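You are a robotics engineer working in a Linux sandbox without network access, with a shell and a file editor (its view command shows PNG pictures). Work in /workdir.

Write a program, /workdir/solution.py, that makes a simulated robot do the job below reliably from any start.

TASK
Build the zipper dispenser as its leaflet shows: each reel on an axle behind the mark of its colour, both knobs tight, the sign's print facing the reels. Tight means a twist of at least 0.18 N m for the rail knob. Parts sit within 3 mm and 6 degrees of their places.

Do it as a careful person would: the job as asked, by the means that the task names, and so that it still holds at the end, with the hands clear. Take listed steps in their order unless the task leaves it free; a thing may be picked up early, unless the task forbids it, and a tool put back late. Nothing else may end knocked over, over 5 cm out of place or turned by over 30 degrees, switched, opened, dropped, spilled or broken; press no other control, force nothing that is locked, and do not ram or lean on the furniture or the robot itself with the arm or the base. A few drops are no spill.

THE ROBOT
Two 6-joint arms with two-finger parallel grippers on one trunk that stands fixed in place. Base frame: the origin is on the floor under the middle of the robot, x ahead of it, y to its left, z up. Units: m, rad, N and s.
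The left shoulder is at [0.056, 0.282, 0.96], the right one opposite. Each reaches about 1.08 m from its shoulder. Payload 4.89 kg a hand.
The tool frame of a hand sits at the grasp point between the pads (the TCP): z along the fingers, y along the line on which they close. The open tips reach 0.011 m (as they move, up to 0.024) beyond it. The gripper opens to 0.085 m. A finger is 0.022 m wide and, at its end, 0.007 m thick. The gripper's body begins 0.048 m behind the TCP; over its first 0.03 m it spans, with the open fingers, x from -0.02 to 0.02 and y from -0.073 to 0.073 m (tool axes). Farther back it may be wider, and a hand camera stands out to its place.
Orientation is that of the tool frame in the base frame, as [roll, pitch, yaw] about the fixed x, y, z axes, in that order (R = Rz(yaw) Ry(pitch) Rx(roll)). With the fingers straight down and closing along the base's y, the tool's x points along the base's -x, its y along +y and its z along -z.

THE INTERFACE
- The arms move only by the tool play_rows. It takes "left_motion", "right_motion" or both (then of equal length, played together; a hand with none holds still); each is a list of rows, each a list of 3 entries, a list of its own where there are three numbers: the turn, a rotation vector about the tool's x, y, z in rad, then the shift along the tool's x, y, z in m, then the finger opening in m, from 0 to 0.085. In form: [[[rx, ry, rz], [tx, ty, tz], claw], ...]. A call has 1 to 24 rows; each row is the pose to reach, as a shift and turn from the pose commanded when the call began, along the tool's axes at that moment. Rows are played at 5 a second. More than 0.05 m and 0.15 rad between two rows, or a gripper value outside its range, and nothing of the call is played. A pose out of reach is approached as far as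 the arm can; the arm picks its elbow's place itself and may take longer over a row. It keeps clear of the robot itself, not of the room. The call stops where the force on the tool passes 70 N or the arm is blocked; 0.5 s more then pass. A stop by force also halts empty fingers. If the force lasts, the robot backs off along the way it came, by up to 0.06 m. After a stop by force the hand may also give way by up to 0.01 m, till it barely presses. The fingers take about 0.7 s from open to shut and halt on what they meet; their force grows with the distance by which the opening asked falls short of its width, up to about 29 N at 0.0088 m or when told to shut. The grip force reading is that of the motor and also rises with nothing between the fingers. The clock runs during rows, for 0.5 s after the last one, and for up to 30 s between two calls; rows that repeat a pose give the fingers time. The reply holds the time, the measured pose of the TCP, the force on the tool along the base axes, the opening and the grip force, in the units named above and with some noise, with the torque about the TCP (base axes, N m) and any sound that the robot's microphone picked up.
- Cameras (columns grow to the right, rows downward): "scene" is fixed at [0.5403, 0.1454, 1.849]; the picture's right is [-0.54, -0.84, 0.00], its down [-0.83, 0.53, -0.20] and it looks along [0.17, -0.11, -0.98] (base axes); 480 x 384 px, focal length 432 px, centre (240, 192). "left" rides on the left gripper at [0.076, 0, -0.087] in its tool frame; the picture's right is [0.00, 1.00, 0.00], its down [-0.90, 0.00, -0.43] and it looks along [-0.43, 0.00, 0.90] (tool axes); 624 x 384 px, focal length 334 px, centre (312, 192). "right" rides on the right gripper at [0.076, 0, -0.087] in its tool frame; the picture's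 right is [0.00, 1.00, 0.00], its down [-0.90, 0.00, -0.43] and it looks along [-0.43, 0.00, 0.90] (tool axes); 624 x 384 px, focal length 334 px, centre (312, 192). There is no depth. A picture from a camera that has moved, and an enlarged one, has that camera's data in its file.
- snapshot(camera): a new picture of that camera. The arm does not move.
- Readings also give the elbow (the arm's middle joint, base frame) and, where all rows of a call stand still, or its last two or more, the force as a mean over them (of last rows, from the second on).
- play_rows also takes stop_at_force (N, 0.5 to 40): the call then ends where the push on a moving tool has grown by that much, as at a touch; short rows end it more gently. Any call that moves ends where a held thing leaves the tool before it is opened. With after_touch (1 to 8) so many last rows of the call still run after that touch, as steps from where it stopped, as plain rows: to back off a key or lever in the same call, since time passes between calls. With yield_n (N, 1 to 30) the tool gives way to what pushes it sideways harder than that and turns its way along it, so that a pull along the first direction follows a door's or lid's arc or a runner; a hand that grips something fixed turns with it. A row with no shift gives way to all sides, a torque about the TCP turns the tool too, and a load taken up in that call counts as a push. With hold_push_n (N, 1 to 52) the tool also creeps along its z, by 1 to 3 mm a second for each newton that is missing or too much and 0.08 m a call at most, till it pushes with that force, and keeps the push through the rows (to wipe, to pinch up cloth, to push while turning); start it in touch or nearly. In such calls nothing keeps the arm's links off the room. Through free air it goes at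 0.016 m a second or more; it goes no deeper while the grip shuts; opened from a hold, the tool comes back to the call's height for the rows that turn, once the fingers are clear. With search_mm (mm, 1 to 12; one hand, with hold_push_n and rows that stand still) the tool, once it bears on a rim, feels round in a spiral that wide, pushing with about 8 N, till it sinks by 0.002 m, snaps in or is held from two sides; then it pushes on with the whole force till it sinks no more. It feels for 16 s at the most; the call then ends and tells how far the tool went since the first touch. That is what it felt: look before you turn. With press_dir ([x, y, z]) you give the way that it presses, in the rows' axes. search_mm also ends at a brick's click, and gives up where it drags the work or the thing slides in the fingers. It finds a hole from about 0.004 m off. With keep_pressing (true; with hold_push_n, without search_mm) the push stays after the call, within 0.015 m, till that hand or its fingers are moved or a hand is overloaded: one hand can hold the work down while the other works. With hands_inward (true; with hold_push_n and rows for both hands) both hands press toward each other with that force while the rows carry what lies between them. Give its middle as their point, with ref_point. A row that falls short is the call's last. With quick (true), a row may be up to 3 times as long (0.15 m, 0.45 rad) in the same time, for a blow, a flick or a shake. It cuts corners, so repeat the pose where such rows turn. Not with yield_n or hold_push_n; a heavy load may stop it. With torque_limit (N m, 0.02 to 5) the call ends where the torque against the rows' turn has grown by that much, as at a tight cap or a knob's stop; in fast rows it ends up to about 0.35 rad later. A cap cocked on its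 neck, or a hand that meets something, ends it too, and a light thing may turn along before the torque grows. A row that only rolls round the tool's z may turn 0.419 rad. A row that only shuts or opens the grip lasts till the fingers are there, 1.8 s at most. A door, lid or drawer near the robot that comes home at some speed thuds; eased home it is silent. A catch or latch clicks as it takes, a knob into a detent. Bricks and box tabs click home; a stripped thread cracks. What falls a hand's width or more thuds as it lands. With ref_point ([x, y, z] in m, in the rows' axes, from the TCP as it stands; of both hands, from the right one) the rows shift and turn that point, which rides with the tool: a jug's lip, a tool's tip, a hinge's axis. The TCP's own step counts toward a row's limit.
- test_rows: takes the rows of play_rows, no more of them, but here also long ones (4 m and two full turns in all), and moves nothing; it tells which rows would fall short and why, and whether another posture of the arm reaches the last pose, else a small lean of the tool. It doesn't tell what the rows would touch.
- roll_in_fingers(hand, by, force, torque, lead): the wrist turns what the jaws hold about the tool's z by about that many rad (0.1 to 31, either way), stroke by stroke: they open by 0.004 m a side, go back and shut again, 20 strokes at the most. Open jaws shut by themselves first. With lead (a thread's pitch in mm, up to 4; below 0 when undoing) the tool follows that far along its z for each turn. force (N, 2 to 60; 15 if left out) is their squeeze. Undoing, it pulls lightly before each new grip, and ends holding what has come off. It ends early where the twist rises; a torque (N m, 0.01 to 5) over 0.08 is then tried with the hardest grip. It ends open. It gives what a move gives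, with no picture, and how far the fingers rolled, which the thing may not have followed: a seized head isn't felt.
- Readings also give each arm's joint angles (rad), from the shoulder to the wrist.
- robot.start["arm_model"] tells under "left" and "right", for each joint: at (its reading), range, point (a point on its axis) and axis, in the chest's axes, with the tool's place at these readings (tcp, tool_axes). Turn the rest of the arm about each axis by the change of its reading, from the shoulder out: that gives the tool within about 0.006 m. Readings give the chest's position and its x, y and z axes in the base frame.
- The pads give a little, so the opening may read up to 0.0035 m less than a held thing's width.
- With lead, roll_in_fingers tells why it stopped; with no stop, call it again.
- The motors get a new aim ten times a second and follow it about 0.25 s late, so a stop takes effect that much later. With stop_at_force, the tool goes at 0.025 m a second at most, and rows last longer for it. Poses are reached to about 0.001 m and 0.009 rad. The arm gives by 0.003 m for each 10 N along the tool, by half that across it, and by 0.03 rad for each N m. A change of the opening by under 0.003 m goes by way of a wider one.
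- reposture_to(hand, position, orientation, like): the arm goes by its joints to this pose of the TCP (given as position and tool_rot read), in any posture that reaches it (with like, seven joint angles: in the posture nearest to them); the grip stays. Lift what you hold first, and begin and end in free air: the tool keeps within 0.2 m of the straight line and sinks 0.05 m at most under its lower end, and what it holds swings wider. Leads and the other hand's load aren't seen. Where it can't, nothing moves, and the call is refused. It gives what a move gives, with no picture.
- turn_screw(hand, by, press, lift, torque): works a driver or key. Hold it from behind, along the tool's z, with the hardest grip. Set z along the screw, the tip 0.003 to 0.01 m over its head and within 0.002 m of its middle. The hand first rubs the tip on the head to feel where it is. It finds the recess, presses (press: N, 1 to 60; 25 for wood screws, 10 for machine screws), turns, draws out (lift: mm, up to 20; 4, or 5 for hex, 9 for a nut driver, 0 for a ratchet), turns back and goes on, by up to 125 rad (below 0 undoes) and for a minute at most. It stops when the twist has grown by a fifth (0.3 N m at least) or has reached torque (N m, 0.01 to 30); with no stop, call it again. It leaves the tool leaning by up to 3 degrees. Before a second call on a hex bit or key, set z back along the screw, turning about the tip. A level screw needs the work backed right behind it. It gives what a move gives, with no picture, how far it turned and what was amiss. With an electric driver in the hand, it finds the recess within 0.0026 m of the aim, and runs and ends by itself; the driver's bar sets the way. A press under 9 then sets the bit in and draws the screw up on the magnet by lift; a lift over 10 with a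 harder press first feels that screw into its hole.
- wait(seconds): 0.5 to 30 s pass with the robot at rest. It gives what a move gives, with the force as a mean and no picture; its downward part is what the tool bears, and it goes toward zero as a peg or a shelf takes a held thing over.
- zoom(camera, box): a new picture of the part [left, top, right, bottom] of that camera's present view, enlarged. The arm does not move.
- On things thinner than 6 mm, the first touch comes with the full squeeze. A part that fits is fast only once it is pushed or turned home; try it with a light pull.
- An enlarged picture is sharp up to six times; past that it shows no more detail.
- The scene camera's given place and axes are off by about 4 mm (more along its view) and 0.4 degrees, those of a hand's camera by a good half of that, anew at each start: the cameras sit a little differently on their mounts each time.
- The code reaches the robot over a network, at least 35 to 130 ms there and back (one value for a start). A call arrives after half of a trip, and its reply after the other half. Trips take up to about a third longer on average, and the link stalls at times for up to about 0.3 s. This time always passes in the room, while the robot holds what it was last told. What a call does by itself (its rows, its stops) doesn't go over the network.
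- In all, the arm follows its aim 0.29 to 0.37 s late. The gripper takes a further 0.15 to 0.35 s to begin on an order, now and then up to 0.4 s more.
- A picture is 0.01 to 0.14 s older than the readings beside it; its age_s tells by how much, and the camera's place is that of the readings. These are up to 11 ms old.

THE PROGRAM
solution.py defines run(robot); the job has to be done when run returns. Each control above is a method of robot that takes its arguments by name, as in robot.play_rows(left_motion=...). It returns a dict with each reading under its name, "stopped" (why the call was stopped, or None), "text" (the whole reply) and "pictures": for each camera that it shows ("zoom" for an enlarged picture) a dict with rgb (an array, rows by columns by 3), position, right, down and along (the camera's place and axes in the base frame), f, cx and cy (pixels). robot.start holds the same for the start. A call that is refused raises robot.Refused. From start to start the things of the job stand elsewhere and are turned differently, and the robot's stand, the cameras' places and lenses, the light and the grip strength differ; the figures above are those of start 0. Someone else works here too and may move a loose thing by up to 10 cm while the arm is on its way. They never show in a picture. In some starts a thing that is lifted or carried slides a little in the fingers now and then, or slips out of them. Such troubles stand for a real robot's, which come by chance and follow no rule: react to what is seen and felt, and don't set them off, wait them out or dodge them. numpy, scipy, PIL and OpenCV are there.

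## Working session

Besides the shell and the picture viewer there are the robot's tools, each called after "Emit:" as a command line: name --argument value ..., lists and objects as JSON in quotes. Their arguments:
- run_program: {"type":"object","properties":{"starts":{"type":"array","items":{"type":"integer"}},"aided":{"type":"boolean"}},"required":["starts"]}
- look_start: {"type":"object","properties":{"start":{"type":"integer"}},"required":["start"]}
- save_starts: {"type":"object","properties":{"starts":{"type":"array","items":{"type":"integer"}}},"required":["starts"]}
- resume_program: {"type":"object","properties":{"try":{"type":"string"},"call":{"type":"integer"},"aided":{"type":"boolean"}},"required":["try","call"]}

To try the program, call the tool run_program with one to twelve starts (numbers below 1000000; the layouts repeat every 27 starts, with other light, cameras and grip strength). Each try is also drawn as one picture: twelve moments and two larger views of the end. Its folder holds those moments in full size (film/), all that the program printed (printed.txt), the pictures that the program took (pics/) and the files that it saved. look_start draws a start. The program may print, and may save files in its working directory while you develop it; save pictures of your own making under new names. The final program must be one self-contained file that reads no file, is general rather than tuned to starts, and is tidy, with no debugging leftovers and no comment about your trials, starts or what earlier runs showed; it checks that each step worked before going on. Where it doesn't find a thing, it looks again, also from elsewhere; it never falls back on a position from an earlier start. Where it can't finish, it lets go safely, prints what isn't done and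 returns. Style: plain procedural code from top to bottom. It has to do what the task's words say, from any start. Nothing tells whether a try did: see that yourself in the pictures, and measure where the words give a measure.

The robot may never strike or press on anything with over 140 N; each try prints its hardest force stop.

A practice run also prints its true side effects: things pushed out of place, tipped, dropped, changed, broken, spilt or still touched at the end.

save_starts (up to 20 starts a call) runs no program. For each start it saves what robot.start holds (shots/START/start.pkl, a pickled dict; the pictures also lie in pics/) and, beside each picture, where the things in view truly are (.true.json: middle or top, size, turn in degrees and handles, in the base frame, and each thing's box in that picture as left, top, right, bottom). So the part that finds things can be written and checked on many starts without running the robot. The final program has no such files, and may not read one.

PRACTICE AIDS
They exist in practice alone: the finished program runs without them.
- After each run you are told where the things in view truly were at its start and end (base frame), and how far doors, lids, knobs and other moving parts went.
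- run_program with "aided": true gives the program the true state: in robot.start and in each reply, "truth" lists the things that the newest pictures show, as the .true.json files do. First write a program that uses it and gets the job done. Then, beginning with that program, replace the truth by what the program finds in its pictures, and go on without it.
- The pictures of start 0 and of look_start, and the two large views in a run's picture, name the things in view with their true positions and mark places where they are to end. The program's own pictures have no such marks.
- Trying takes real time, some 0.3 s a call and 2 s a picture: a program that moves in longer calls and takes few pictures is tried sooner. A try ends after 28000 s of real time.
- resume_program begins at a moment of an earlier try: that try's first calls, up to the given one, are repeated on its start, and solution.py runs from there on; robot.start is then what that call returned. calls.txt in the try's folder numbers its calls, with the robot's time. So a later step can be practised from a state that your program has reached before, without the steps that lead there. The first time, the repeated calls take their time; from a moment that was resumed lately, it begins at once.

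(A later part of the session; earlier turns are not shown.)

Emit:
run_program --starts '[31,34,29,32,33,43]' --aided true

```text
start 31: the program ran to its end; ended at 4081 s after 2425 calls; force stops 0; side effects: none; picture: runs/028_start31/film.png
truly, at the start (base frame, m): slotted upright middle [0.81, -0.45, 0.781], turned 10.0 degrees; slotted upright middle [0.719, -0.463, 0.781], turned 135.0 degrees; slotted upright middle [0.951, -0.144, 0.76], turned 28.0 degrees; slotted upright middle [0.945, -0.298, 0.781], turned -21.0 degrees; slotted upright middle [0.602, -0.141, 0.781], turned -179.0 degrees; reel axle middle [0.653, 0.308, 0.767], turned 180.0 degrees; black zipper tape reel middle [0.744, 0.198, 0.791], turned 180.0 degrees; reel axle middle [0.653, 0.218, 0.767], turned 180.0 degrees; pink zipper tape reel middle [0.862, 0.318, 0.791], turned 180.0 degrees; reel axle middle [0.647, -0.242, 0.767], turned 180.0 degrees; teal zipper tape reel middle [0.744, 0.318, 0.791], turned 180.0 degrees; reel axle middle [0.647, -0.332, 0.767], turned 180.0 degrees; yellow zipper tape reel middle [0.862, 0.198, 0.791], turned 180.0 degrees; guide rail middle [0.657, -0.027, 0.756], turned -90.0 degrees; header sign middle [0.894, -0.297, 0.828], turned -90.0 degrees; rail knob middle [0.654, 0.153, 0.759], turned -90.0 degrees
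truly, at the end (base frame, m): slotted upright middle [0.815, 0.029, 0.796], turned 89.0 degrees; slotted upright middle [0.814, -0.026, 0.796], turned -91.0 degrees; slotted upright middle [0.812, -0.138, 0.796], turned 89.0 degrees; slotted upright middle [0.813, -0.082, 0.796], turned 89.0 degrees; slotted upright middle [0.816, 0.086, 0.796], turned 89.0 degrees; black zipper tape reel middle [0.816, 0.058, 0.82], turned 179.0 degrees; pink zipper tape reel middle [0.815, 0.002, 0.82], turned 180.0 degrees; reel axle middle [0.742, 0.443, 0.764], turned 80.0 degrees; teal zipper tape reel middle [0.814, -0.055, 0.82], turned 179.0 degrees; yellow zipper tape reel middle [0.863, 0.198, 0.791], turned 180.0 degrees; guide rail middle [0.738, -0.024, 0.778], turned -91.0 degrees; header sign middle [0.897, -0.297, 0.828], turned -90.0 degrees; rail knob middle [0.735, -0.153, 0.795], turned -131.0 degrees; rail knob middle [0.741, 0.103, 0.795], turned -62.0 degrees
Looking the bench over again: the right arm stopped on its way: the held thing left the tool
Looking the bench over again: the left arm stopped on its way: the held thing left the tool
Trying again: there is no way for the axle
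Trying again: there is no way for the axle
Looking the bench over again: there is no way for the axle
Trying again: there is no way for the axle
Trying again: there is no way for the axle
Looking the bench over again: there is no way for the axle
Trying again: there is no way for the axle
Trying again: there is no way for the axle
Looking the bench over again: there is no way for the axle
Not done: reel 4, sign

start 34: the program ran to its end; ended at 3021 s after 1982 calls; force stops 0; side effects: none; picture: runs/028_start34/film.png
truly, at the start (base frame, m): slotted upright middle [0.953, -0.28, 0.781], turned 70.0 degrees; slotted upright middle [0.707, -0.446, 0.781], turned 94.0 degrees; slotted upright middle [0.957, -0.034, 0.754], turned -125.0 degrees; slotted upright middle [0.717, -0.232, 0.792], turned -90.0 degrees; slotted upright middle [0.862, -0.364, 0.788], turned 170.0 degrees; reel axle middle [0.653, 0.308, 0.767], turned 180.0 degrees; black zipper tape reel middle [0.744, 0.198, 0.791], turned 180.0 degrees; reel axle middle [0.653, 0.218, 0.767], turned 180.0 degrees; pink zipper tape reel middle [0.862, 0.318, 0.791], turned 180.0 degrees; reel axle middle [0.647, -0.242, 0.767], turned 180.0 degrees; teal zipper tape reel middle [0.744, 0.318, 0.791], turned 180.0 degrees; reel axle middle [0.647, -0.332, 0.767], turned 180.0 degrees; yellow zipper tape reel middle [0.862, 0.198, 0.791], turned 180.0 degrees; guide rail middle [0.657, -0.027, 0.756], turned -90.0 degrees; header sign middle [0.897, -0.297, 0.828], turned -90.0 degrees; rail knob middle [0.654, 0.153, 0.759], turned -90.0 degrees
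truly, at the end (base frame, m): slotted upright middle [0.811, -0.081, 0.796], turned 90.0 degrees; slotted upright middle [0.81, 0.032, 0.796], turned -90.0 degrees; slotted upright middle [0.811, -0.136, 0.796], turned 90.0 degrees; slotted upright middle [0.811, 0.088, 0.796], turned -90.0 degrees; slotted upright middle [0.811, -0.025, 0.796], turned -90.0 degrees; reel axle middle [0.809, 0.004, 0.795], turned 155.0 degrees; black zipper tape reel middle [0.81, 0.06, 0.82], turned -1.0 degrees; reel axle middle [0.653, 0.218, 0.767], turned 180.0 degrees; pink zipper tape reel middle [0.654, -0.016, 0.79], turned -30.0 degrees; teal zipper tape reel middle [0.745, 0.318, 0.791], turned 180.0 degrees; reel axle middle [0.654, -0.016, 0.789], turned -30.0 degrees; yellow zipper tape reel middle [0.862, 0.198, 0.791], turned 180.0 degrees; guide rail middle [0.734, -0.025, 0.778], turned -90.0 degrees; header sign middle [0.897, -0.297, 0.828], turned -90.0 degrees; rail knob middle [0.734, 0.103, 0.795], turned -101.0 degrees; rail knob middle [0.735, -0.153, 0.795], turned 128.0 degrees
Looking the bench over again: the right arm stopped on its way: the held thing left the tool
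Looking the bench over again: the left arm stopped on its way: the held thing left the tool
Looking the bench over again: something is in the reel's way
Looking the bench over again: something is in the reel's way
Looking the bench over again: something is in the reel's way
Not done: reel 2, reel 3, reel 4, sign

start 29: the program ran to its end; ended at 3699 s after 2457 calls; force stops 0; side effects: none; picture: runs/028_start29/film.png
truly, at the start (base frame, m): slotted upright middle [0.66, -0.325, 0.79], turned 72.0 degrees; slotted upright middle [0.762, -0.315, 0.79], turned 177.0 degrees; slotted upright middle [0.965, -0.043, 0.752], turned -24.0 degrees; slotted upright middle [0.956, -0.197, 0.781], turned 14.0 degrees; slotted upright middle [0.606, -0.147, 0.781], turned 158.0 degrees; reel axle middle [0.653, 0.408, 0.767], turned 180.0 degrees; black zipper tape reel middle [0.744, 0.298, 0.791], turned 180.0 degrees; reel axle middle [0.653, 0.318, 0.767], turned 180.0 degrees; pink zipper tape reel middle [0.863, 0.418, 0.791], turned 180.0 degrees; reel axle middle [0.647, -0.142, 0.767], turned 180.0 degrees; teal zipper tape reel middle [0.745, 0.418, 0.791], turned 180.0 degrees; reel axle middle [0.647, -0.232, 0.767], turned 180.0 degrees; yellow zipper tape reel middle [0.862, 0.298, 0.791], turned 180.0 degrees; guide rail middle [0.635, 0.072, 0.756], turned 88.0 degrees; header sign middle [0.894, -0.197, 0.828], turned -90.0 degrees; rail knob middle [0.654, 0.253, 0.759], turned -90.0 degrees
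truly, at the end (base frame, m): slotted upright middle [0.81, 0.073, 0.796], turned 90.0 degrees; slotted upright middle [0.81, 0.128, 0.796], turned -90.0 degrees; slotted upright middle [0.81, -0.039, 0.796], turned 90.0 degrees; slotted upright middle [0.81, 0.017, 0.796], turned 90.0 degrees; slotted upright middle [0.809, 0.184, 0.796], turned 90.0 degrees; reel axle middle [0.844, 0.006, 0.777], turned 141.0 degrees; black zipper tape reel middle [0.809, 0.157, 0.82], turned -180.0 degrees; pink zipper tape reel middle [0.809, 0.101, 0.82], turned -180.0 degrees; teal zipper tape reel middle [0.81, 0.044, 0.82], turned -180.0 degrees; yellow zipper tape reel middle [0.949, -0.041, 0.758], turned 76.0 degrees; guide rail middle [0.734, 0.072, 0.778], turned 90.0 degrees; header sign middle [0.897, -0.197, 0.828], turned -90.0 degrees; rail knob middle [0.733, 0.2, 0.795], turned -119.0 degrees; rail knob middle [0.734, -0.056, 0.795], turned 128.0 degrees
Looking the bench over again: there is no way to the knob
Looking the bench over again: the left arm stopped: stopped in row 2 (left hand): the force on the tool changed by as much as was asked; the commanded pose now lies on the row's line, as far along as the tool got
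Looking the bench over again: the right arm stopped: stopped in row 2 (right hand): the force on the tool changed by as much as was asked; the commanded pose now lies on the row's line, as far along as the tool got
Looking the bench over again: the left arm stopped on its way: the held thing left the tool
Trying again: there is no way for the axle
Trying again: the fingers met something at the axle
Looking the bench over again: the left arm stopped on its way: the held thing left the tool
Looking the bench over again: the reel had to be drawn clear
Looking the bench over again: the reel had to be drawn clear
Not done: reel 4, sign

start 32: the program ran to its end; ended at 4674 s after 2864 calls; force stops 0; side effects: none; picture: runs/028_start32/film.png
truly, at the start (base frame, m): slotted upright middle [0.973, -0.247, 0.781], turned -64.0 degrees; slotted upright middle [0.738, -0.366, 0.781], turned -97.0 degrees; slotted upright middle [0.642, -0.303, 0.79], turned 91.0 degrees; slotted upright middle [0.717, -0.132, 0.792], turned -90.0 degrees; slotted upright middle [0.742, -0.245, 0.778], turned -85.0 degrees; reel axle middle [0.653, 0.408, 0.767], turned 180.0 degrees; black zipper tape reel middle [0.744, 0.298, 0.791], turned 180.0 degrees; reel axle middle [0.653, 0.318, 0.767], turned 180.0 degrees; pink zipper tape reel middle [0.863, 0.418, 0.791], turned 180.0 degrees; reel axle middle [0.647, -0.142, 0.767], turned 180.0 degrees; teal zipper tape reel middle [0.745, 0.418, 0.791], turned 180.0 degrees; reel axle middle [0.647, -0.232, 0.767], turned 180.0 degrees; yellow zipper tape reel middle [0.862, 0.298, 0.791], turned 180.0 degrees; guide rail middle [0.657, 0.073, 0.756], turned -90.0 degrees; header sign middle [0.894,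 -0.197, 0.828], turned -90.0 degrees; rail knob middle [0.654, 0.253, 0.759], turned -90.0 degrees
truly, at the end (base frame, m): slotted upright middle [0.816, 0.017, 0.796], turned -89.0 degrees; slotted upright middle [0.814, 0.129, 0.796], turned -89.0 degrees; slotted upright middle [0.813, 0.185, 0.796], turned 90.0 degrees; slotted upright middle [0.816, -0.039, 0.796], turned -89.0 degrees; slotted upright middle [0.815, 0.073, 0.796], turned 90.0 degrees; reel axle middle [0.815, 0.045, 0.821], turned -179.0 degrees; black zipper tape reel middle [0.813, 0.155, 0.82], turned -179.0 degrees; reel axle middle [0.813, 0.155, 0.821], turned -179.0 degrees; pink zipper tape reel middle [0.814, 0.101, 0.82], turned -179.0 degrees; reel axle middle [0.815, 0.1, 0.821], turned -179.0 degrees; teal zipper tape reel middle [0.815, 0.045, 0.82], turned -179.0 degrees; yellow zipper tape reel middle [0.816, -0.011, 0.82], turned 1.0 degrees; guide rail middle [0.74, 0.073, 0.778], turned -89.0 degrees; header sign middle [0.871, 0.073, 0.831], turned -89.0 degrees; rail knob middle [0.74, -0.056, 0.795], turned 14.0 degrees; rail knob middle [0.738, 0.2, 0.795], turned -107.0 degrees
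Looking the bench over again: the upright isn't where it was
Looking the bench over again: the upright isn't where it was
Looking the bench over again: the left arm stopped on its way: the held thing left the tool
Looking the bench over again: the knob had to be drawn clear
Looking the bench over again: the knob doesn't get tight
Looking the bench over again: the left arm stopped on its way: the held thing left the tool
Looking the bench over again: the right arm can't get out of the way
The dispenser is built.

start 33: the program ran to its end; ended at 3457 s after 2259 calls; force stops 0; side effects: none; picture: runs/028_start33/film.png
truly, at the start (base frame, m): slotted upright middle [0.94, -0.229, 0.781], turned 174.0 degrees; slotted upright middle [0.607, -0.332, 0.781], turned 34.0 degrees; slotted upright middle [0.859, -0.31, 0.79], turned 76.0 degrees; slotted upright middle [0.969, -0.037, 0.779], turned -78.0 degrees; slotted upright middle [0.656, -0.398, 0.752], turned -118.0 degrees; reel axle middle [0.653, 0.408, 0.767], turned 180.0 degrees; black zipper tape reel middle [0.744, 0.298, 0.791], turned 180.0 degrees; reel axle middle [0.653, 0.318, 0.767], turned 180.0 degrees; pink zipper tape reel middle [0.863, 0.418, 0.791], turned 180.0 degrees; reel axle middle [0.647, -0.142, 0.767], turned 180.0 degrees; teal zipper tape reel middle [0.745, 0.418, 0.791], turned 180.0 degrees; reel axle middle [0.647, -0.232, 0.767], turned 180.0 degrees; yellow zipper tape reel middle [0.862, 0.298, 0.791], turned 180.0 degrees; guide rail middle [0.657, 0.073, 0.756], turned -90.0 degrees; header sign middle [0.894, -0.197, 0.828], turned -90.0 degrees; rail knob middle [0.654, 0.253, 0.759], turned -90.0 degrees
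truly, at the end (base frame, m): slotted upright middle [0.814, 0.018, 0.796], turned -90.0 degrees; slotted upright middle [0.813, 0.185, 0.796], turned 90.0 degrees; slotted upright middle [0.814, 0.129, 0.796], turned 90.0 degrees; slotted upright middle [0.814, -0.038, 0.796], turned -90.0 degrees; slotted upright middle [0.814, 0.073, 0.796], turned 91.0 degrees; black zipper tape reel middle [0.813, 0.157, 0.82], turned -180.0 degrees; reel axle middle [0.813, 0.157, 0.821], turned 0.0 degrees; pink zipper tape reel middle [0.814, 0.101, 0.82], turned -180.0 degrees; reel axle middle [0.814, 0.102, 0.821], turned 0.0 degrees; teal zipper tape reel middle [0.814, 0.045, 0.82], turned 180.0 degrees; reel axle middle [0.814, 0.045, 0.821], turned 0.0 degrees; yellow zipper tape reel middle [0.814, -0.01, 0.82], turned -1.0 degrees; guide rail middle [0.738, 0.073, 0.778], turned -90.0 degrees; header sign middle [0.871, 0.073, 0.831], turned -90.0 degrees; rail knob middle [0.738, 0.201, 0.795], turned -103.0 degrees; rail knob middle [0.738, -0.055, 0.795], turned -121.0 degrees
Looking the bench over again: the fingers missed the rail
Looking the bench over again: the left arm stopped on its way: the held thing left the tool
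Looking the bench over again: the left arm stopped on its way: the held thing left the tool
Looking the bench over again: the axle had to be drawn clear
Looking the bench over again: the axle had to be drawn clear
The dispenser is built.

start 43: the program ran to its end; ended at 3165 s after 1915 calls; force stops 0; side effects: none; picture: runs/028_start43/film.png
truly, at the start (base frame, m): slotted upright middle [0.96, 0.1, 0.772], turned 9.0 degrees; slotted upright middle [0.689, -0.368, 0.781], turned 109.0 degrees; slotted upright middle [0.964, -0.221, 0.781], turned -6.0 degrees; slotted upright middle [0.848, -0.391, 0.765], turned -173.0 degrees; slotted upright middle [0.717, -0.197, 0.792], turned -90.0 degrees; reel axle middle [0.653, 0.408, 0.767], turned 180.0 degrees; black zipper tape reel middle [0.744, 0.298, 0.791], turned 180.0 degrees; reel axle middle [0.653, 0.318, 0.767], turned 180.0 degrees; pink zipper tape reel middle [0.863, 0.418, 0.791], turned 180.0 degrees; reel axle middle [0.647, -0.142, 0.767], turned 180.0 degrees; teal zipper tape reel middle [0.745, 0.418, 0.791], turned 180.0 degrees; reel axle middle [0.647, -0.232, 0.767], turned 180.0 degrees; yellow zipper tape reel middle [0.862, 0.298, 0.791], turned 180.0 degrees; guide rail middle [0.657, 0.073, 0.756], turned -90.0 degrees; header sign middle [0.894, -0.197, 0.828], turned -90.0 degrees; rail knob middle [0.654, 0.253, 0.759], turned -90.0 degrees
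truly, at the end (base frame, m): slotted upright middle [0.813, -0.038, 0.796], turned 90.0 degrees; slotted upright middle [0.814, 0.129, 0.796], turned 91.0 degrees; slotted upright middle [0.813, 0.073, 0.796], turned 90.0 degrees; slotted upright middle [0.813, 0.018, 0.796], turned -90.0 degrees; slotted upright middle [0.814, 0.185, 0.796], turned -90.0 degrees; reel axle middle [0.814, 0.103, 0.821], turned 180.0 degrees; black zipper tape reel middle [0.814, 0.157, 0.82], turned 0.0 degrees; reel axle middle [0.813, 0.158, 0.821], turned 180.0 degrees; pink zipper tape reel middle [0.814, 0.102, 0.82], turned 180.0 degrees; reel axle middle [0.814, 0.047, 0.821], turned 0.0 degrees; teal zipper tape reel middle [0.814, 0.046, 0.82], turned 180.0 degrees; reel axle middle [0.813, -0.009, 0.821], turned 180.0 degrees; yellow zipper tape reel middle [0.813, -0.01, 0.82], turned -1.0 degrees; guide rail middle [0.738, 0.073, 0.778], turned -90.0 degrees; header sign middle [0.869, 0.074, 0.831], turned -90.0 degrees; rail knob middle [0.738, 0.202, 0.795], turned -102.0 degrees
Looking the bench over again: the base doesn't show clearly
Looking the bench over again: the right arm stopped on its way: the held thing left the tool
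Looking the bench over again: the upright isn't where it was
Looking the bench over again: the left arm stopped on its way: the held thing left the tool
The dispenser is built.
```

```bash
cd /workdir && for s in 31 34 29 32 33 43; do echo == $s; grep -a "TROUBLE\|DROP\|END" runs/028_start$s/log.txt | cut -c1-220; done
```

```text
== 31
[0 t=0 real=0] DROPS {'reel': [None, None, 0.25231799624238016, None], 'knob': [None, 0.3785664707285288]}
[599 t=1110 real=1636] DROP knob [679.2  60.1 795.8] tilt 0.2 yaw -64.4 sup 0.82
[602 t=1116 real=1640] TROUBLE the right arm stopped on its way: the held thing left the tool
[602 t=1116 real=1640] TROUBLE the knob isn't in the fingers
[1148 t=2264 real=3250] DROP reel [767.  194.2 878.7] tilt 90.3 yaw 176.2 sup 0.82
[1151 t=2270 real=3258] TROUBLE the left arm stopped on its way: the held thing left the tool
[1151 t=2270 real=3258] TROUBLE the reel isn't in the fingers
[1571 t=2856 real=4201] TROUBLE there is no way for the axle
[1620 t=2944 real=4290] TROUBLE there is no way for the axle
[1668 t=3031 real=4383] TROUBLE there is no way for the axle
[1940 t=3351 real=4929] TROUBLE there is no way for the axle
[1940 t=3351 real=4943] TROUBLE there is no way for the axle
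[1984 t=3447 real=5085] TROUBLE there is no way for the axle
[2034 t=3538 real=5187] TROUBLE there is no way for the axle
[2314 t=3877 real=5701] TROUBLE there is no way for the axle
[2363 t=3966 real=5807] TROUBLE there is no way for the axle
[2412 t=4050 real=5886] TROUBLE there is no way for the axle
[2425 t=4081 real=5934] END 11
== 34
[0 t=0 real=0] DROPS {'reel': [0.5096119793143576, None, None, None], 'knob': [0.5349493832381808, None]}
[543 t=816 real=1356] DROP knob [727.7 -71.4 829.1] tilt 0.2 yaw 109.2 sup 0.77
[546 t=821 real=1361] TROUBLE the right arm stopped on its way: the held thing left the tool
[546 t=821 real=1361] TROUBLE the knob isn't in the fingers
[1001 t=1818 real=2923] DROP reel [808.1  67.5 937.8] tilt 90.0 yaw -4.1 sup 0.81
[1004 t=1823 real=2931] TROUBLE the left arm stopped on its way: the held thing left the tool
[1004 t=1823 real=2931] TROUBLE the reel isn't in the fingers
[1434 t=2411 real=3867] TROUBLE something is in the reel's way
[1702 t=2704 real=4438] TROUBLE something is in the reel's way
[1971 t=2999 real=5086] TROUBLE something is in the reel's way
[1982 t=3021 real=5136] END 9
== 29
[0 t=0 real=0] DROPS {'reel': [None, None, None, 0.6442842752037955], 'axle': [None, 0.38287969541828004, None, None]}
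[509 t=780 real=1250] TROUBLE there is no way to the knob
[744 t=1054 real=1685] TROUBLE the left arm stopped: stopped in row 2 (left hand): the force on the tool changed by as much as was asked; the commanded pose now lies on the row's line, as far along as the tool got
[1034 t=1582 real=2410] TROUBLE the right arm stopped: stopped in row 2 (right hand): the force on the tool changed by as much as was asked; the commanded pose now lies on the row's line, as far along as the tool got
[1410 t=2248 real=3534] DROP axle [713.9 396.  851.9] tilt 90.0 yaw 180.0 sup 0.79
[1413 t=2253 real=3541] TROUBLE the left arm stopped on its way: the held thing left the tool
[1413 t=2253 real=3541] TROUBLE the axle isn't in the fingers
[1667 t=2552 real=4035] TROUBLE there is no way for the axle
[1908 t=3010 real=4752] TROUBLE the fingers met something at the axle
[1993 t=3167 real=5021] DROP reel [816.8  20.1 939.2] tilt 90.2 yaw 90.2 sup 0.87
[1996 t=3172 real=5034] TROUBLE the left arm stopped on its way: the held thing left the tool
[1996 t=3172 real=5034] TROUBLE the reel isn't in the fingers
[2213 t=3407 real=5471] TROUBLE the reel had to be drawn clear
[2443 t=3667 real=5865] TROUBLE the reel had to be drawn clear
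[2457 t=3699 real=5913] END 11
== 32
[0 t=0 real=0] DROPS {'reel': [0.848936374617835, None, None, None], 'knob': [0.7211665881872655, None]}
[254 t=310 real=656] TROUBLE the upright isn't where it was
[556 t=741 real=1315] TROUBLE the upright isn't where it was
[983 t=1434 real=2300] DROP knob [726.  207.5 818.8] tilt 0.9 yaw -98.5 sup 0.73
[986 t=1440 real=2307] TROUBLE the left arm stopped on its way: the held thing left the tool
[986 t=1440 real=2307] TROUBLE the knob isn't in the fingers
[1312 t=2094 real=3428] TROUBLE the knob had to be drawn clear
[1628 t=2582 real=4273] TROUBLE the knob doesn't get tight
[2015 t=3352 real=5684] DROP reel [814.4 159.  891.6] tilt 90.1 yaw 114.0 sup 0.79
[2018 t=3358 real=5691] TROUBLE the left arm stopped on its way: the held thing left the tool
[2018 t=3358 real=5691] TROUBLE the reel isn't in the fingers
[2371 t=3889 real=6500] TROUBLE the right arm can't get out of the way
[2864 t=4674 real=7436] END 13
== 33
[0 t=0 real=0] DROPS {'axle': [None, 0.7289291843521821, None, None], 'reel': [0.7924800330812538, None, None, None]}
[500 t=745 real=1294] TROUBLE the fingers missed the rail
[903 t=1646 real=2628] DROP reel [814.3 157.4 917.7] tilt 90.0 yaw -80.0 sup 0.85
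[906 t=1652 real=2636] TROUBLE the left arm stopped on its way: the held thing left the tool
[906 t=1652 real=2636] TROUBLE the reel isn't in the fingers
[1138 t=1895 real=3137] DROP axle [863.2 365.6 872.8] tilt 89.8 yaw -179.9 sup 0.79
[1141 t=1901 real=3144] TROUBLE the left arm stopped on its way: the held thing left the tool
[1141 t=1901 real=3144] TROUBLE the axle isn't in the fingers
[1576 t=2539 real=4266] TROUBLE the axle had to be drawn clear
[1857 t=2912 real=4909] TROUBLE the axle had to be drawn clear
[2259 t=3457 real=5777] END 13
== 43
[0 t=0 real=0] DROPS {'reel': [0.47681302845807594, None, None, None], 'upright': [None, 0.9177759414551087, None, None, None]}
[43 t=70 real=37] TROUBLE the base doesn't show clearly
[374 t=493 real=829] DROP upright [815.1 129.6 844.9] tilt 0.3 yaw -0.2 sup 0.78
[377 t=499 real=834] TROUBLE the right arm stopped on its way: the held thing left the tool
[377 t=499 real=834] TROUBLE the upright isn't in the fingers
[718 t=961 real=1497] TROUBLE the upright isn't where it was
[1186 t=2000 real=3155] DROP reel [810.9 165.5 936.3] tilt 90.0 yaw -86.7 sup 0.85
[1189 t=2005 real=3163] TROUBLE the left arm stopped on its way: the held thing left the tool
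[1189 t=2005 real=3163] TROUBLE the reel isn't in the fingers
[1915 t=3165 real=5037] END 13
```

```bash
cd /workdir && cat src/p6_task.py
```

```text
# --------------------------------------------------------------- the steps

def region(T, x, y, z):
    """Points over a box (mm) in the frame T."""
    return place(T, skin([box(x, y, z)], 0.015))


def insert(hand, anchor, seat, way, sights, force, short=2 * MM, beyond=3 * MM, rub=True):
    """Lines the held part up with its seat on an anchor and pushes it along its way, till no more than short is left.

    Gives the seat's pose as the hand's own readings have it.
    """
    part, aim = STATE["held"][hand], anchor["pose"] @ seat
    for _ in range(4):
        if not is_near(hand, shift(way) @ aim) and carry(hand, aim, way):
            slide(hand, shift(2 * way) @ aim, 0.004)
            raise Trouble(f"something is in the {part['kind']}'s way")
        aim = take_aim(hand, anchor, seat, sights)
        if is_near(hand, shift(way) @ aim):
            settle(hand, tool_for(hand, shift(way) @ aim))
            slide(hand, shift(way) @ aim, 0.01)
            left = push(hand, aim, way, force, beyond=beyond)
            if left > short and rub:
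                wiggle(hand, way)
                left = push(hand, aim, way, force, beyond=beyond)
            if left < short:
                return aim
            slide(hand, shift(way) @ aim, 0.004)
    raise Trouble(f"the {part['kind']} doesn't go in", part)


def leave_seated(hand, seat):
    """Lets go of a part and makes sure that it sits at its seat on the base; gives that part."""
    part = STATE["held"][hand]
    let_go(hand)
    part.update(seat=seat, pose=STATE["base"]["pose"] @ seat)
    views = [picture(either, middle_of(part), 0.22) for either in HANDS if not is_parked(either)]
    if not is_seated(part, against_base(views)):
        raise Trouble(f"the {part['kind']} doesn't sit in its place", part)
    return part


def join_base(part):
    """Counts a part that is fast on the base as a piece of it; gives that part."""
    model, own = STATE["base"]["model"], MODELS[part["kind"]]
    model["solids"] = model["solids"] + moved(part["seat"], own["solids"])
    if part["kind"] == "upright":
        model["edges"] = np.vstack([model["edges"], offset(own["edges"], part["seat"][:3, 3] / MM)])
    forget(part)
    return part


def fit_upright(mortise):
    base, goals, way = STATE["base"], same_poses("upright", on_base(mortise)), 0.022 * EZ
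    hand, seat = fetch(candidates("upright", goals, way), base, goals, way)
    aim = insert(hand, base, seat, way, [region(goals[0], (-18, 18), (-7, 7), (4, 50))], 5, 8 * MM, 0)
    push(hand, aim, way, 15, beyond=6 * MM)
    return join_base(leave_seated(hand, seat))


def fit_rail(middle):
    base, goals, way = STATE["base"], same_poses("rail", on_base(middle)), (STUD_HEIGHT + 6) * MM * EZ
    hand, seat = fetch(candidates("rail", goals, way), base, goals, way)
    insert(hand, base, seat, way, [region(on_base(stud), (-9, 9), (-13, 13), (15, 46)) for stud in STUDS], 5)
    return join_base(leave_seated(hand, seat))


def start_knob(goals):
    """Sets a knob on a stud and feels that it has dropped over its end; gives that knob and its hand."""
    base, way = STATE["base"], (STUD_HEIGHT - RAIL_HEIGHT + 7) * MM * EZ
    hand, seat = fetch(candidates("knob", goals, way), base, goals, way, most_lean=0.05)
    knob, sights = STATE["held"][hand], [region(goals[0], (-13, 13), (-13, 13), (3, 22))] * 2
    for _ in range(3):
        aim = insert(hand, base, seat, way, sights, 4, 12 * MM, rub=False)
        touching = tool(hand)
        felt = play(hand, [STATE["aim"][hand]] * 3, hold_push_n=8, search_mm=4)
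        STATE["aim"][hand] = tool(hand)
        if felt and "held from two sides" in felt and (knob["pose"] - aim)[2, 3] < 8.5 * MM:
            if (touching - tool(hand))[2, 3] < 2 * MM:
                settle(hand, touching)
            return knob, hand
        slide(hand, shift(way) @ knob["pose"], 0.004)
    raise Trouble("the knob doesn't find its stud", knob)


def fit_knob(stud):
    seat = shift((np.array(stud) + RAIL_HEIGHT * EZ) * MM)
    goals = same_poses("knob", STATE["base"]["pose"] @ seat)
    begun = [(knob, None) for knob in loose_parts("knob")
             if distance(knob["pose"], goals[0]) < 0.008 and inspect(knob) and knob["pose"][2, 2] > 0.9]
    knob, hand = begun[0] if begun else start_knob(goals)
    # The wrist turns about its own axis, so the knob has to lie on that.
    if hand and (np.hypot(*(tool(hand) - knob["pose"])[:2, 3]) > 2 * MM or tool(hand)[2, 2] > -0.998):
        let_go(hand)
        hand = None
    if not hand:
        knob["pose"] = shift(knob["pose"][:3, 3])
        picking = pick_costs(knob, obstacles([knob]), most_lean=0.05)
        plan = best_plan("knob", picking, picking)
        hand = plan["hand"]
        take_hold(knob, plan)
    for _ in range(6):
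        stopped = call("roll_in_fingers", hand=hand, by=25, force=20, torque=KNOB_TORQUE, lead=1.0)["stopped"]
        STATE["aim"][hand] = tool(hand)
        if stopped and "torque asked for" in stopped:
            return join_base(leave_seated(hand, seat))
        if stopped and "nothing" in stopped:
            break
    let_go(hand)
    raise Trouble("the knob doesn't get tight", knob)


def tape_hue(reel):
    rings = ((42.5, 8), (42.5, -8), (33, 13.5), (33, -13.5))
    points = place(reel["pose"], np.vstack([circle(*ring, 1, 48)[:, :3] for ring in rings]))
    return hue(colour_at(reel["views"], points[points[:, 2] >= np.percentile(points[:, 2], 80)], solids_of(reel)))


def reel_for(mark):
    """The loose reel that goes behind a mark, when each free mark gets the reel most like it."""
    marks = [free for free in MARKS if (fit_reel, free) not in STATE["placed"]]
    reels = loose_parts("reel")
    reels += itertools.islice(confirmed_doubts("reel"), max(len(marks) - len(reels), 0))
    if len(reels) < len(marks):
        raise Trouble("a reel is not to be seen")
    unlike = np.array([[np.sum((tape - STATE["hues"][free]) ** 2) for free in marks] for tape in map(tape_hue, reels)])
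    order = min(itertools.permutations(range(len(reels)), len(marks)),
                key=lambda order: unlike[order, range(len(marks))].sum())
    return reels[order[marks.index(mark)]]


def axle_in(reel):
    """How far along its bore a reel's views show an axle; None if they show none."""
    slack, others, T = (7e-4, 7e-4, 0.003, 0.025, 0.025, 0.01), all_solids(), reel["pose"]
    fits = [fit({"kind": "axle", "pose": T @ shift(z * EZ)}, reel["views"], 2 * MM, others, slack, T)
            for z in np.arange(-0.016, 0.017, 0.004)]
    best = max(fits, key=lambda axle: axle["support"])
    return spot(inv(T), middle_of(best))[2] if best["support"] > 0.45 else None


def thread_axle(reel):
    """Pushes an axle through a reel's bore."""
    goals, length = same_poses("axle", reel["pose"]), 0.043
    ways = length * goals[:, :3, 2]
    hand, seat = fetch(candidates("axle", goals, ways), reel, goals, ways)
    axle, goal = STATE["held"][hand], reel["pose"] @ seat
    sights = [region(goal, (-8, 8), (-8, 8), (14, 40))]
    insert(hand, reel, seat, length * goal[:3, 2], sights, 2.5, 13 * MM, -1 * MM, rub=False)
    let_go(hand)
    forget(axle)


def centre_axle(reel):
    """Pinches the axle's ends, so that it stands out alike on both sides of the reel; False if no axle is felt."""
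    offset, middle, axis = axle_in(reel) or 0, middle_of(reel), reel["pose"][:3, 2]
    ways = [spot(turn(a * axis), -EZ) for a in np.radians(np.arange(-45, 46, 15))]
    for opening in (WIDEST, min(AXLE_LENGTH + ROOM + abs(offset), WIDEST)):
        pinches = [frame(z, np.cross(side * axis, z), middle + offset / 2 * axis + (2 * MM - tip_reach(opening)) * z)
                   for z in ways for side in (1, -1)]
        hand = come_before(np.array(pinches), opening, reel)
        if hand:
            break
    else:
        stand_up(reel)
        raise Trouble("the reel had to be moved to reach its axle", reel)
    over = STATE["aim"][hand]
    pinch = over @ shift(APPROACH * EZ)
    stopped = (go_straight(hand, pinch, 0.005, stop_at_force=3)
               or go_straight(hand, shift(-offset / 2 * axis) @ pinch, 0.003, stop_at_force=5))
    width = opening if stopped else set_claw(hand, AXLE_LENGTH - 8 * MM)
    set_claw(hand, opening)
    go_straight(hand, over)
    if width > AXLE_LENGTH + 2.5 * MM:
        raise Trouble("the fingers met something at the axle's ends", reel)
    return width > AXLE_LENGTH - 4 * MM


def give_axle(reel, mark):
    """Sees to it that a reel has an axle in its middle."""
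    if mark in STATE["threaded"] and centre_axle(reel):
        return
    STATE["threaded"].add(mark)
    thread_axle(reel)
    if not inspect(reel):
        raise Trouble("the reel didn't stay where it was")
    if not centre_axle(reel):
        raise Trouble("the axle isn't felt in the reel")


def stand_up(reel):
    """Stands a reel in the cradle that it has left or else on a free spot; a lying one leaves its axle behind."""
    picking = pick_costs(reel, obstacles([reel]))
    plan, offset, lay = best_plan("reel", picking, picking), axle_in(reel), reel["pose"]
    if np.isinf(plan["cost"]):
        drag_clear(reel)
        raise Trouble("the reel had to be drawn clear", reel)
    pick_up(reel, plan)
    if offset is not None and abs(lay[2, 2]) > 0.5:
        adopt({"kind": "axle", "pose": lay @ shift(offset * EZ), "support": 0})
    reel["home"] = lay if reel["cradle"] is None else reel["cradle"]
    put_aside(plan["hand"], 1 if distance(reel["home"], lay) > 0.01 else -1)
    if not inspect(reel) or abs(reel["pose"][2, 2]) > 0.1:
        raise Trouble("the reel didn't stay where it was stood", reel)


def fit_reel(mark):
    base, reel, way = STATE["base"], reel_for(mark), 0.028 * EZ
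    reel["seat"] = shift(np.array([MORTISES[0][0], mark[1], AXLE_HEIGHT]) * MM) @ turn(np.pi / 2 * EX)
    goal = base["pose"] @ reel["seat"]
    if not inspect(reel):
        raise Trouble("the reel isn't where it was")
    if np.all(np.less(offness(reel, goal), (SEATED["reel"] * MM, 0.08))):
        return reel
    reel["cradle"] = STATE["cradles"].get(mark)
    if lies_on_base(reel) or abs(reel["pose"][2, 2]) > 0.1:
        stand_up(reel)
    STATE["cradles"].setdefault(mark, reel["pose"])
    give_axle(reel, mark)
    hand, seat = fetch([reel], base, same_poses("reel", goal), way)
    insert(hand, base, seat, way, [region(goal, (-8, 8), (18, 36), (-25, 25))], 3, rub=False)
    return leave_seated(hand, seat)


def print_forward(sign):
    """The sign, its pose turned so that the printed side, with its blue band on top, is toward -x."""
    band = np.array([(-3, y, z) for y in range(-72, 73, 12) for z in (110, 125, 144)]) * MM
    middle, views = shift(0.075 * EZ), sign["views"]
    poses = np.array([sign["pose"] @ middle @ turn(np.pi * axis) @ inv(middle) for axis in (0 * EZ, EX, EY, EZ)])
    for more in (0, 1, 1):
        views = close_views(sign, more, views)
        hues = np.array([hue(colour_at([view for view in views if (inv(T) @ view["pose"])[0, 3] < -0.08],
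                                       place(T, band))) for T in poses])
        blueness = hues[:, 2] - hues[:, 0] + 0.02 * poses[:, 2, 2]
        if blueness.max() > 0.1:
            break
    sign["pose"] = poses[blueness.argmax()]
    return sign


def fit_sign(slot):
    """The sign enters with one corner, slides to that end of the slot, and is then set level."""
    base, goals, way = STATE["base"], on_base(slot, -SLOT_DEPTH)[None], (SLOT_DEPTH + 6) * MM * EZ
    hand, seat = fetch(map(print_forward, candidates("sign", goals, way)), base, goals, way, most_lean=1.45)
    sign, side = STATE["held"][hand], 1 if hand == "right" else -1
    tipped = nudged(np.eye(4), np.array([0, 0, 0, -0.09 * side, 0, 0]), np.array([0, 0.08 * side, 0.008]))
    entry = shift((0, -0.005 * side, 0.006)) @ tipped
    corner = region(goals[0], (-3, 3), (68 * side, 84 * side), (SLOT_DEPTH + 2, SLOT_DEPTH + 25))
    for _ in range(3):
        aim = insert(hand, base, seat @ entry, SLOT_DEPTH * MM * EZ, [corner] * 2, 2.5, 3 * MM, 0)
        slide(hand, shift(0.01 * side * base["pose"][:3, 1]) @ aim, 1 * MM, stop_at_force=1.5)
        go_straight(hand, tool_for(hand, sign["pose"] @ inv(tipped)), 2 * MM, stop_at_force=5)
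        aim = aim @ inv(entry)
        if angle(sign["pose"], aim) < 0.03 and push(hand, aim, way, 5, beyond=3 * MM) < 6 * MM:
            # Fingers that are only just open keep the sign from toppling against the slot's wall.
            set_claw(hand, sign["width"] + 4 * MM)
            return leave_seated(hand, seat)
        slide(hand, shift(way) @ sign["pose"], 0.004)
    raise Trouble("the sign doesn't go in", sign)


# ----------------------------------------------------------------- the job

STEPS = {(step, at): f"{name} {number}" if len(places) > 1 else name
         for step, name, places in ((fit_upright, "upright", MORTISES), (fit_rail, "rail", [RAIL_MIDDLE]),
                                    (fit_knob, "knob", STUDS), (fit_reel, "reel", MARKS),
                                    (fit_sign, "sign", [SIGN_SLOT]))
         for number, at in enumerate(places, 1)}
MOST_TRIES = 5


def begin(robot):
    pictures = robot.start["pictures"]
    STATE.update(robot=robot, readings=dict(robot.start), held={}, parts=[], placed={}, refuted=[], cradles={},
                 threaded=set(), chance=np.random.default_rng(0), claw={hand: WIDEST for hand in HANDS},
                 mount={camera: np.eye(4) for camera in pictures})
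    STATE["tried grasps"] = []
    STATE["aim"] = {hand: tool(hand) for hand in HANDS}
    STATE["lens"] = {camera: make_view(shot, camera, (), WIDEST if camera in HANDS else None)
                     for camera, shot in pictures.items()}


def take_step(step, at):
    """After a mishap with a part, a step is tried again at once if that part is found where it was left."""
    for _ in range(2):
        try:
            return step(at)
        except Trouble as trouble:
            clear_hands()
            if not (trouble.part and inspect(trouble.part)):
                raise
            print(f"Trying again: {trouble}")
    return step(at)


def build():
    """Takes the steps that are left, in the leaflet's order, and looks the result over."""
    if "hues" not in STATE:
        find_base()
    clear_hands()
    survey()
    for step, at in STEPS:
        if (step, at) not in STATE["placed"]:
            STATE["placed"][step, at] = take_step(step, at)
            STATE["tried grasps"].clear()
    clear_hands()
    views = sweep("right", [-0.09]) + sweep("left", [0.09])
    follow_base(views)
    check_placed(views)


def run(robot):
    begin(robot)
    tries = collections.Counter()
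    while len(STATE["placed"]) < len(STEPS) and max(tries.values(), default=0) < MOST_TRIES:
        try:
            build()
        except (Trouble, robot.Refused) as trouble:
            print(f"Looking the bench over again: {trouble}")
        tries[len(STATE["placed"])] += 1
    try:
        clear_hands()
    except (Trouble, robot.Refused) as trouble:
        print(f"The hands aren't clear: {trouble}")
    left = [name for step, name in STEPS.items() if step not in STATE["placed"]]
    print("Not done: " + ", ".join(left) if left else "The dispenser is built.")
```

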